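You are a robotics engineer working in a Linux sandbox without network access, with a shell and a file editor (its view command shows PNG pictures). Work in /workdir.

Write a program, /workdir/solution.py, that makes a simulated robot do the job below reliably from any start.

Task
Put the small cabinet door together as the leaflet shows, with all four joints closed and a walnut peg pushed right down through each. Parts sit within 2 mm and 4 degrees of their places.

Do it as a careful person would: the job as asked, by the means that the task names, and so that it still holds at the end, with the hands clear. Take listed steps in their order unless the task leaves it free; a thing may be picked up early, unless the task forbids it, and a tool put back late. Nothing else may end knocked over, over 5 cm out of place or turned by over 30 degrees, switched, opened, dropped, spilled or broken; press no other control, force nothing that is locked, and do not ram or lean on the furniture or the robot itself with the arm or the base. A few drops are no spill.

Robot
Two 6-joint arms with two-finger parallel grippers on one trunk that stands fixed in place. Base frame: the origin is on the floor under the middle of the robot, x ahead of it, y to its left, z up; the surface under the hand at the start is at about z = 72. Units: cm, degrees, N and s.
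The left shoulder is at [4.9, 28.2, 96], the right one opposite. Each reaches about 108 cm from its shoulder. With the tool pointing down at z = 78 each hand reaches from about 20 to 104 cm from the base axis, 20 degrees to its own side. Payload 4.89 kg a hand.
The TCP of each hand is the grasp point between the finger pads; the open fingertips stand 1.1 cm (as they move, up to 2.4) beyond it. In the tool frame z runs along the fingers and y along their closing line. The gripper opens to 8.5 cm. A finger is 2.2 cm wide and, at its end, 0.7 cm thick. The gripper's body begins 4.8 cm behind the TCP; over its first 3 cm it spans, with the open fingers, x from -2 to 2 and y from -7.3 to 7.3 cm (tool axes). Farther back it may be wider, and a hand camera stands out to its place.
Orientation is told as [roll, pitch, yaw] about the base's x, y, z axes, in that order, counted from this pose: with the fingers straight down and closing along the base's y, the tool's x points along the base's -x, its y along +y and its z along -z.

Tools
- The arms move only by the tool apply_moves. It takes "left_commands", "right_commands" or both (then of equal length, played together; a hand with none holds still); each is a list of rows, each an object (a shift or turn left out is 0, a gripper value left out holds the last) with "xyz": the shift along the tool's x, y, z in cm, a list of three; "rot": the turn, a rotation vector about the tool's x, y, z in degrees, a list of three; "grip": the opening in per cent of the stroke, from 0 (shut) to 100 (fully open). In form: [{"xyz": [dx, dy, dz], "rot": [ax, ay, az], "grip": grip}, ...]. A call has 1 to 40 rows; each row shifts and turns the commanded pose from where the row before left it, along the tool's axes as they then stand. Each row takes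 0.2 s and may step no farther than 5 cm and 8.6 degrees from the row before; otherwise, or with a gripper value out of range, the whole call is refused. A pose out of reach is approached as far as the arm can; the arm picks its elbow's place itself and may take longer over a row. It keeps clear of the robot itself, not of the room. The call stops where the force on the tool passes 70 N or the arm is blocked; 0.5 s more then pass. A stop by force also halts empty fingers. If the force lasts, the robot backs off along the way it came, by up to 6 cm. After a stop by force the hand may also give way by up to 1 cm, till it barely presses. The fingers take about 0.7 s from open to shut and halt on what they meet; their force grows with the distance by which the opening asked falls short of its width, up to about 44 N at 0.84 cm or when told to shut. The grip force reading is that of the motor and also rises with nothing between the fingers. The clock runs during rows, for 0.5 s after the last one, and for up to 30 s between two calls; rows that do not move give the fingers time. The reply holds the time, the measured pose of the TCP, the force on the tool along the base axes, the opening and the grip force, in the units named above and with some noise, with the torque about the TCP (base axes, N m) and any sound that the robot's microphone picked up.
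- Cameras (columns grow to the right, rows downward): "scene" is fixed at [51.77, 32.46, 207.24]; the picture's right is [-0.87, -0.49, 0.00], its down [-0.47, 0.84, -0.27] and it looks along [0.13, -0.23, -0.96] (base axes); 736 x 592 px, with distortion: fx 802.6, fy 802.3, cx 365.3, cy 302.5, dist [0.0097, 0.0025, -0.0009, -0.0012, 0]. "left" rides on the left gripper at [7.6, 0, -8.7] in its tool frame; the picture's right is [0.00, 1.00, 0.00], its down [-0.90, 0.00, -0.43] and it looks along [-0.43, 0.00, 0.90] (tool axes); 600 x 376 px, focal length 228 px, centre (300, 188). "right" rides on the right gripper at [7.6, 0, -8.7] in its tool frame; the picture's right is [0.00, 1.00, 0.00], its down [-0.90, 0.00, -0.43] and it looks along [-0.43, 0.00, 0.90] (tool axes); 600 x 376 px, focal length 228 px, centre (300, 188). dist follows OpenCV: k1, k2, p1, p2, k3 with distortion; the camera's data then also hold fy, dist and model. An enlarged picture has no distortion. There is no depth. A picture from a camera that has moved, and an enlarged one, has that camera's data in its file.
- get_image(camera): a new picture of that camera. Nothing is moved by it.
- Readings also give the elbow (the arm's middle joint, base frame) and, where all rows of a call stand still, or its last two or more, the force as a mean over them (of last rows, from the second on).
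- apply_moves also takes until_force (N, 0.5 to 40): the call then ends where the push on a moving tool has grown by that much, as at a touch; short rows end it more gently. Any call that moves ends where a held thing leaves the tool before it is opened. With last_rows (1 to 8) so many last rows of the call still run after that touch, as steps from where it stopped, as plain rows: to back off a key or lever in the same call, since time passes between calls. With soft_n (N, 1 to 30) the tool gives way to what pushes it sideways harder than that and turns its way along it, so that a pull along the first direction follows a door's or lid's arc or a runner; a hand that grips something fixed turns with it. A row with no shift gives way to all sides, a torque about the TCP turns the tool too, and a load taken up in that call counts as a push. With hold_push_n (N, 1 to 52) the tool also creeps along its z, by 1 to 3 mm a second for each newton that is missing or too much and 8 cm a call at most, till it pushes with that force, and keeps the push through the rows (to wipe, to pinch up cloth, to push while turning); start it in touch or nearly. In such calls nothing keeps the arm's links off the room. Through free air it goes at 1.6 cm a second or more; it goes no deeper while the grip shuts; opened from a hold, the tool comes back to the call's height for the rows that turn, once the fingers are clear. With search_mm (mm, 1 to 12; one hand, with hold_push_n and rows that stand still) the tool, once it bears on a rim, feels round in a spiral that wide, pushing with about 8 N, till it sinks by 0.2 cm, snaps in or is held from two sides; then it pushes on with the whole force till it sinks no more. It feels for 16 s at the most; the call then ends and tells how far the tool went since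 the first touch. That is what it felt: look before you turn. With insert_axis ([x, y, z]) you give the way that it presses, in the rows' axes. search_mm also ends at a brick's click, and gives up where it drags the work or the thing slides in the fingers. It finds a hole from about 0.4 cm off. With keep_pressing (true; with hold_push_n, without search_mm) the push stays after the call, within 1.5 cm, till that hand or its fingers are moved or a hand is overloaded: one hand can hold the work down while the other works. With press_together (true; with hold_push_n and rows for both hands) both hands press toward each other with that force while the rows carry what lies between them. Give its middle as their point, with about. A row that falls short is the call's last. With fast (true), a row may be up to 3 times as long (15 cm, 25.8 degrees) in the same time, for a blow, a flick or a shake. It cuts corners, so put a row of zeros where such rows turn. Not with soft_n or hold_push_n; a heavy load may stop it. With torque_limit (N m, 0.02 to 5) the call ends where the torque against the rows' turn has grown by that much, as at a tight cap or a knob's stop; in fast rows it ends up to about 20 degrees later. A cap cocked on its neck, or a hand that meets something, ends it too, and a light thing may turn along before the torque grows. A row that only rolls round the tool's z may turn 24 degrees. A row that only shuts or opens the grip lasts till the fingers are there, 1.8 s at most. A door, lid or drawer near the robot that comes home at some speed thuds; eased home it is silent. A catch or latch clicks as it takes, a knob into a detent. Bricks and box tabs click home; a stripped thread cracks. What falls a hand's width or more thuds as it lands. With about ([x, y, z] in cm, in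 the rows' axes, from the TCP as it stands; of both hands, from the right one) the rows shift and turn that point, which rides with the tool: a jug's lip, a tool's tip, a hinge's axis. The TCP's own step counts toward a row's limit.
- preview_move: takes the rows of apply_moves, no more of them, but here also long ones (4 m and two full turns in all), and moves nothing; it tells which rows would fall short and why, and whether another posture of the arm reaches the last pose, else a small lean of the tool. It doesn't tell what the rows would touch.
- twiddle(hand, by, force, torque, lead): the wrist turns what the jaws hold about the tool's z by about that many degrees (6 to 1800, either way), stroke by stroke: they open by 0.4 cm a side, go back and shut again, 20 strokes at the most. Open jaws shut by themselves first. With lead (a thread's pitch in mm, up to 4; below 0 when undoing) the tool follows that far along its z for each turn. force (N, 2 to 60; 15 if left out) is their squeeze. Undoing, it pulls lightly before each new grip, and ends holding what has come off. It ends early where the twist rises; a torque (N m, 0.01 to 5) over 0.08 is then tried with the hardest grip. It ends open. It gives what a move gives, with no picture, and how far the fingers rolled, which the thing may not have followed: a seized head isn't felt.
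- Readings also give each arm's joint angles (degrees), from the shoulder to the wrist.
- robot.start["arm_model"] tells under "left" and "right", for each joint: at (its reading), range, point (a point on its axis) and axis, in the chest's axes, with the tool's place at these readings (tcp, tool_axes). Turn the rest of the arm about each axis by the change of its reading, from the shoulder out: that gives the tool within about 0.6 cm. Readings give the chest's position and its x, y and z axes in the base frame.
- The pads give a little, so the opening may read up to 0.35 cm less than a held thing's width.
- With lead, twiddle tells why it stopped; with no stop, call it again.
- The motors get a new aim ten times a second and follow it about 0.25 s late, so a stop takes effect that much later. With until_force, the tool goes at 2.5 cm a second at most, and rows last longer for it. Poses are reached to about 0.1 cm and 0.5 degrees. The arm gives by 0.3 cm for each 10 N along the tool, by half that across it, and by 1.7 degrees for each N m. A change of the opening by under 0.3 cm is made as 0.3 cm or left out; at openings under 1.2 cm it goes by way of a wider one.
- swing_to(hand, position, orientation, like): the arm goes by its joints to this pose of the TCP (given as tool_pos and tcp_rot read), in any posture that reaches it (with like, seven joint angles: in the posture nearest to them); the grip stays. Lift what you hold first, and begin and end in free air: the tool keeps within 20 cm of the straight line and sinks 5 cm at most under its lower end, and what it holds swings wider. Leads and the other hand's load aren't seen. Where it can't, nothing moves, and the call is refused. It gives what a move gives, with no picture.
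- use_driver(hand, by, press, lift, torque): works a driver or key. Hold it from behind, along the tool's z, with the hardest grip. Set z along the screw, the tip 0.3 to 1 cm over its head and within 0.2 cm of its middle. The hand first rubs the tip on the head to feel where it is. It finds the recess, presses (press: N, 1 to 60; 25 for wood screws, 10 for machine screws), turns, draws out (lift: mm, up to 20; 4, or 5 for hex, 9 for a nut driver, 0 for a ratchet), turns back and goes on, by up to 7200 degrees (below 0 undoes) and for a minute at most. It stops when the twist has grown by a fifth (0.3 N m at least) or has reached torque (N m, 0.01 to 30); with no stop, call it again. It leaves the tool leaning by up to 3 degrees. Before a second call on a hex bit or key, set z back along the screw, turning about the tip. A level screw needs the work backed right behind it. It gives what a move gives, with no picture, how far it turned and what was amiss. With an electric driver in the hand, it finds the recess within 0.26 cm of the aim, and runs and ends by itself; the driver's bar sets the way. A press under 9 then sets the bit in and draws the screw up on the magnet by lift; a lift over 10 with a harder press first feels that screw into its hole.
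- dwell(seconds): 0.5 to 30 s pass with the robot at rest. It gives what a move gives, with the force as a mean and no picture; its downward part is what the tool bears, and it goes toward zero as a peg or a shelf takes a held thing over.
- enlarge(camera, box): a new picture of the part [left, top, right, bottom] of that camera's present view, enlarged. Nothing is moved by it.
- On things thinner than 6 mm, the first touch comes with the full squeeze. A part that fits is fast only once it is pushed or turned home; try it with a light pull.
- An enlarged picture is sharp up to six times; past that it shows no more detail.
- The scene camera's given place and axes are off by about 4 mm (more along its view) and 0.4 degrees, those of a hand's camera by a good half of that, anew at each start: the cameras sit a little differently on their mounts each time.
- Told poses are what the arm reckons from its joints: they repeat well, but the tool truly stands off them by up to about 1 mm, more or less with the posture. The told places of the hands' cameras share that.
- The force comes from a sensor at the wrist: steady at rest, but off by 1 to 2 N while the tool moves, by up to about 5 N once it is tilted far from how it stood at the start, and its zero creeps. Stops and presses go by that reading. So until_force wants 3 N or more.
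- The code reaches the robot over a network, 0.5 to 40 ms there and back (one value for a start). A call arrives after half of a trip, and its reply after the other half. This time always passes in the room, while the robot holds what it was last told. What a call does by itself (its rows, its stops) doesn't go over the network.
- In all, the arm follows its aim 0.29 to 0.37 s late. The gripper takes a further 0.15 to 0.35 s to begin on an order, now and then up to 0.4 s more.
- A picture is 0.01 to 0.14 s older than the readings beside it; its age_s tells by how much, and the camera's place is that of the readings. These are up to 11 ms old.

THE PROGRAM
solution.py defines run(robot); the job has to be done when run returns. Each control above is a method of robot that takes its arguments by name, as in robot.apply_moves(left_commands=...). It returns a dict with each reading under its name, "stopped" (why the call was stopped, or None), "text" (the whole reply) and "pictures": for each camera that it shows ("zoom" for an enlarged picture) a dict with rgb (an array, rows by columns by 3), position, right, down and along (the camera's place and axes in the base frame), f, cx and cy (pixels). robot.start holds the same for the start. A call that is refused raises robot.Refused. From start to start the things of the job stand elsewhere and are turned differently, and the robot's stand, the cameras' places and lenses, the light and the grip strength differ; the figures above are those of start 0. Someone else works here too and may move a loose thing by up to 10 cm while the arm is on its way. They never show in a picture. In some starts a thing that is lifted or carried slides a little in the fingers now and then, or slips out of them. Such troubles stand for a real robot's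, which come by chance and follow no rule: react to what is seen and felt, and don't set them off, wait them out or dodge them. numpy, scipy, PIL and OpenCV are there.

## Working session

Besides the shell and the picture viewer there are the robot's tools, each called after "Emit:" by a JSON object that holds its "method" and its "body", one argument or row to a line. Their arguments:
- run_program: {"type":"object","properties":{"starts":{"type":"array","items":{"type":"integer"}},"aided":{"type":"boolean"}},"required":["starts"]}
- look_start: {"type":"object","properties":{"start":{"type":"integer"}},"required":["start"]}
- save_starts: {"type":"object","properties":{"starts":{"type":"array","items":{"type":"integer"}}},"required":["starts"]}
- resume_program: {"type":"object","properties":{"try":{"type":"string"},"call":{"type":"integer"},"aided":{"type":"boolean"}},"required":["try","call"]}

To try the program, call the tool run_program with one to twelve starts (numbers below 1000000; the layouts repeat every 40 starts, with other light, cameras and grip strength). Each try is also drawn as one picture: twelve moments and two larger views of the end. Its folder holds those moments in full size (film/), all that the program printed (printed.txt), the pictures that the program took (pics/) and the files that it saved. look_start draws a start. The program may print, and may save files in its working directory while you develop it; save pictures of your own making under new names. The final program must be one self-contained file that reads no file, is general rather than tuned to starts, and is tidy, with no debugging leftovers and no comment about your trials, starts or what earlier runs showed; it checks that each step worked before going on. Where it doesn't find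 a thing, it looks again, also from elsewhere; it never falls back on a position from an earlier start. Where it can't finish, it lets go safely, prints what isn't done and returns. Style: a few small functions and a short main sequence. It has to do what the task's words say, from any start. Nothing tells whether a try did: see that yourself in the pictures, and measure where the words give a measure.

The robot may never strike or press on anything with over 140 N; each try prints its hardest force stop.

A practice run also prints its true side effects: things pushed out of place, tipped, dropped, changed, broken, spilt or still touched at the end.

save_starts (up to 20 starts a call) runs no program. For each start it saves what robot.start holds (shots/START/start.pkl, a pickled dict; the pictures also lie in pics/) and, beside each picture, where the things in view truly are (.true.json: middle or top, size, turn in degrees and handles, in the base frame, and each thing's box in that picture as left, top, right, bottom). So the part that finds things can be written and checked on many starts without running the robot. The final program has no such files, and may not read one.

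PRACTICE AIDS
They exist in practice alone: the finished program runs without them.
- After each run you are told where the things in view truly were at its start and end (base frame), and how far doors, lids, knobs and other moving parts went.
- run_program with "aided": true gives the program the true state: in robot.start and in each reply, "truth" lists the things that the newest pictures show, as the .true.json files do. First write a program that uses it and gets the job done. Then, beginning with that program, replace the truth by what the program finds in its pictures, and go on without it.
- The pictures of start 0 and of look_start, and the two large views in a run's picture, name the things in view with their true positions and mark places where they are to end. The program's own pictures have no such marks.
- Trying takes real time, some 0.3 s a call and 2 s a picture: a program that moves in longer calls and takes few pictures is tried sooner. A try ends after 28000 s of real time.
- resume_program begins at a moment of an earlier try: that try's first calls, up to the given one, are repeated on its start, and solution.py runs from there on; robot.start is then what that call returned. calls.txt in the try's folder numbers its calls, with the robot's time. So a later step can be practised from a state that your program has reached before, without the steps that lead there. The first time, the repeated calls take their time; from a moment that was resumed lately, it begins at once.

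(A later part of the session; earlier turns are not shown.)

View /workdir/tmp/ends.png

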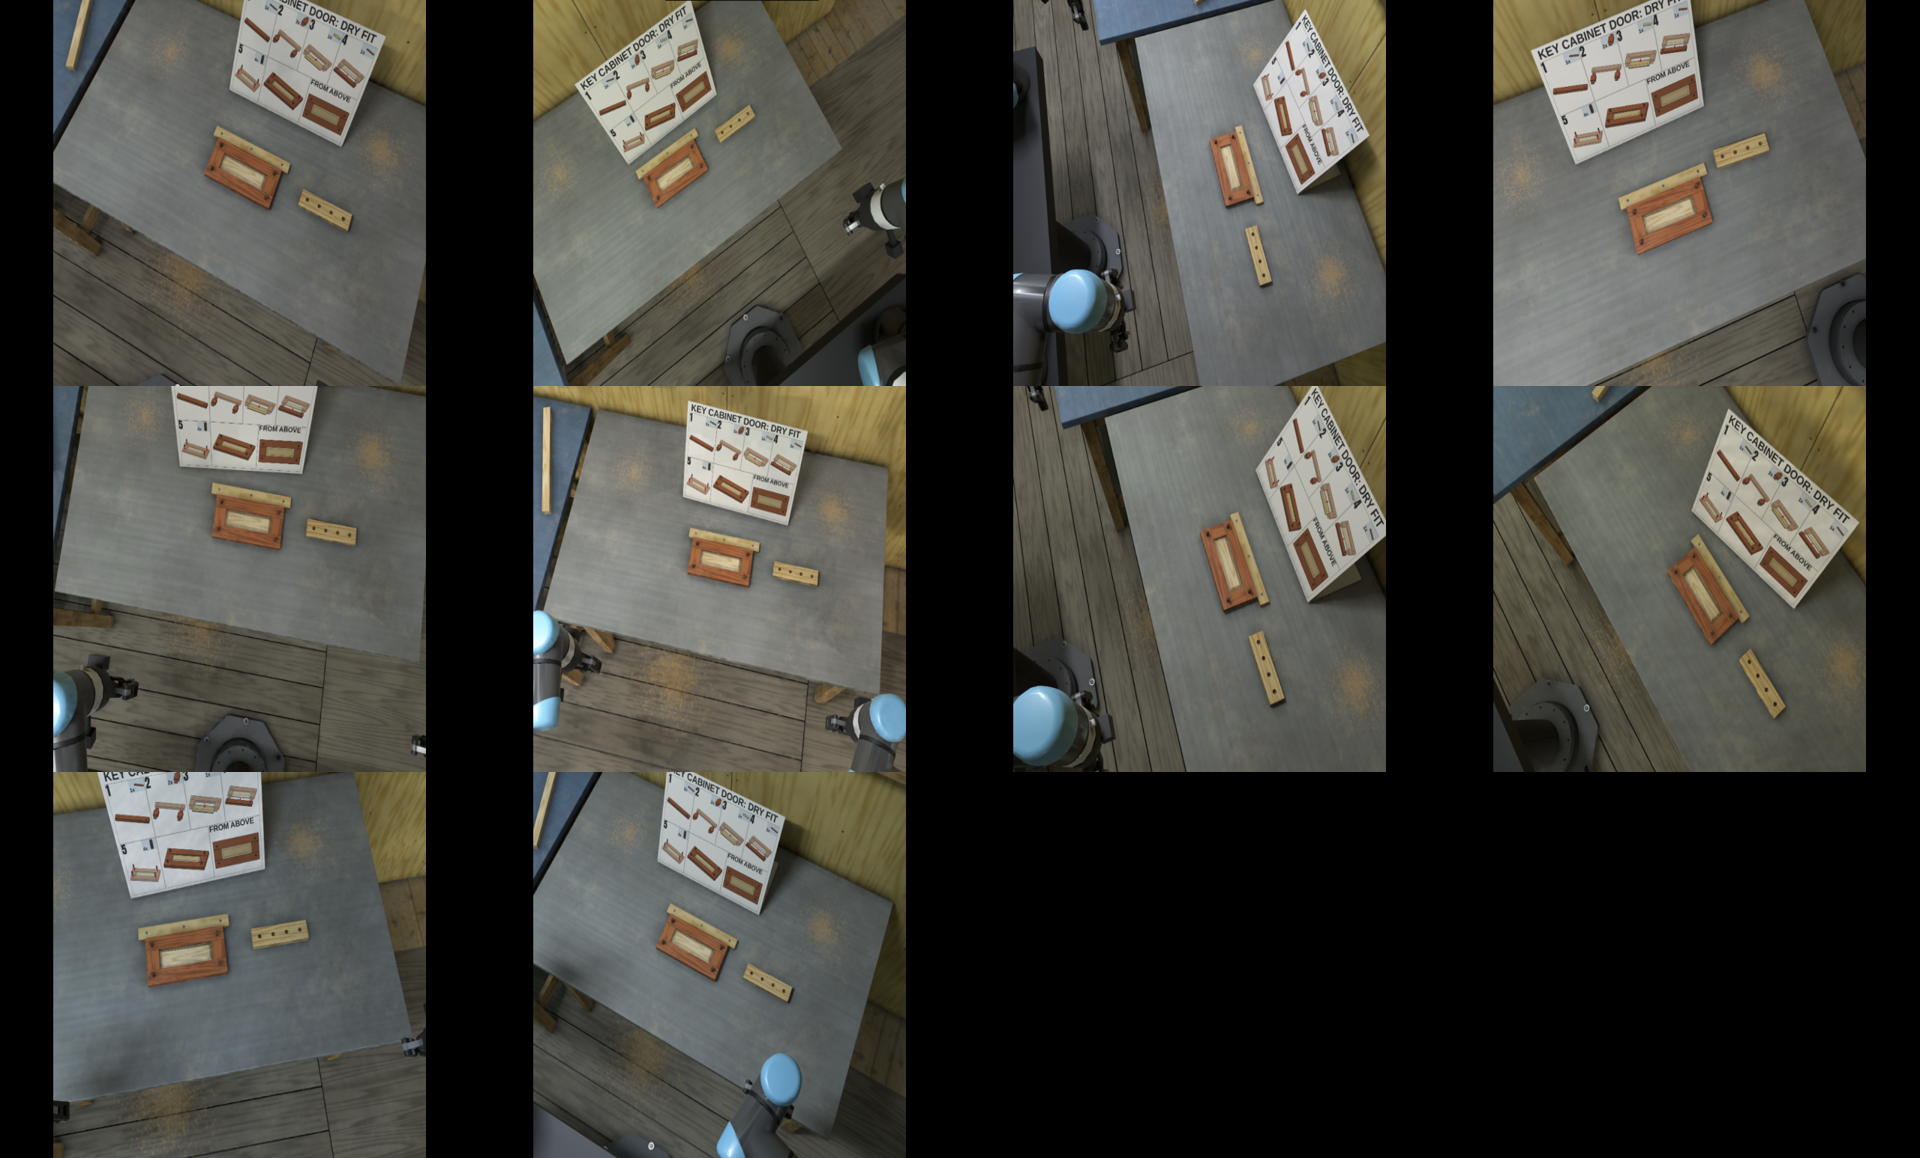

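View /workdir/runs/037_start30/film.png

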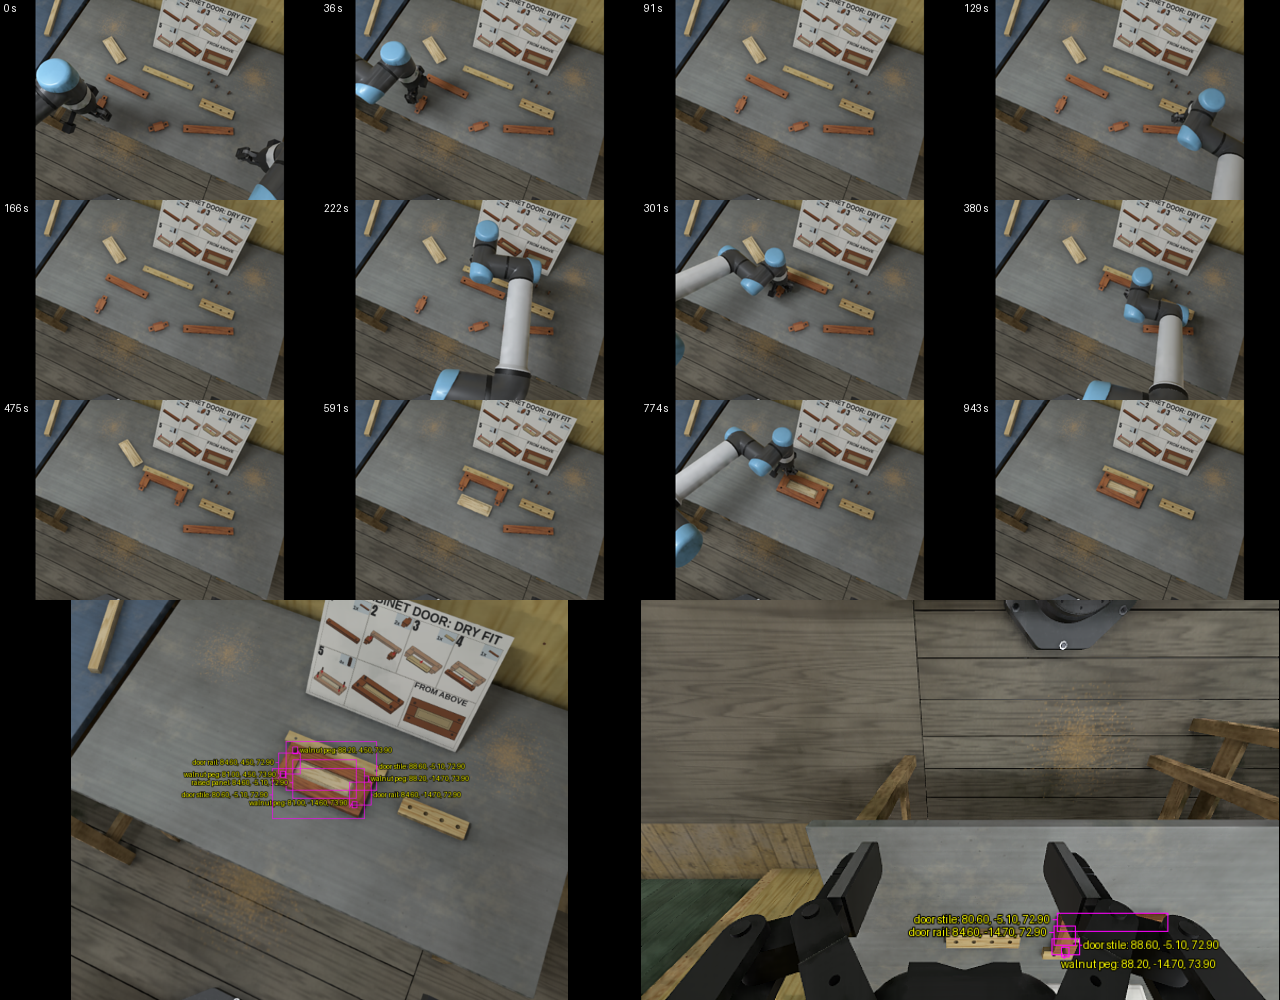

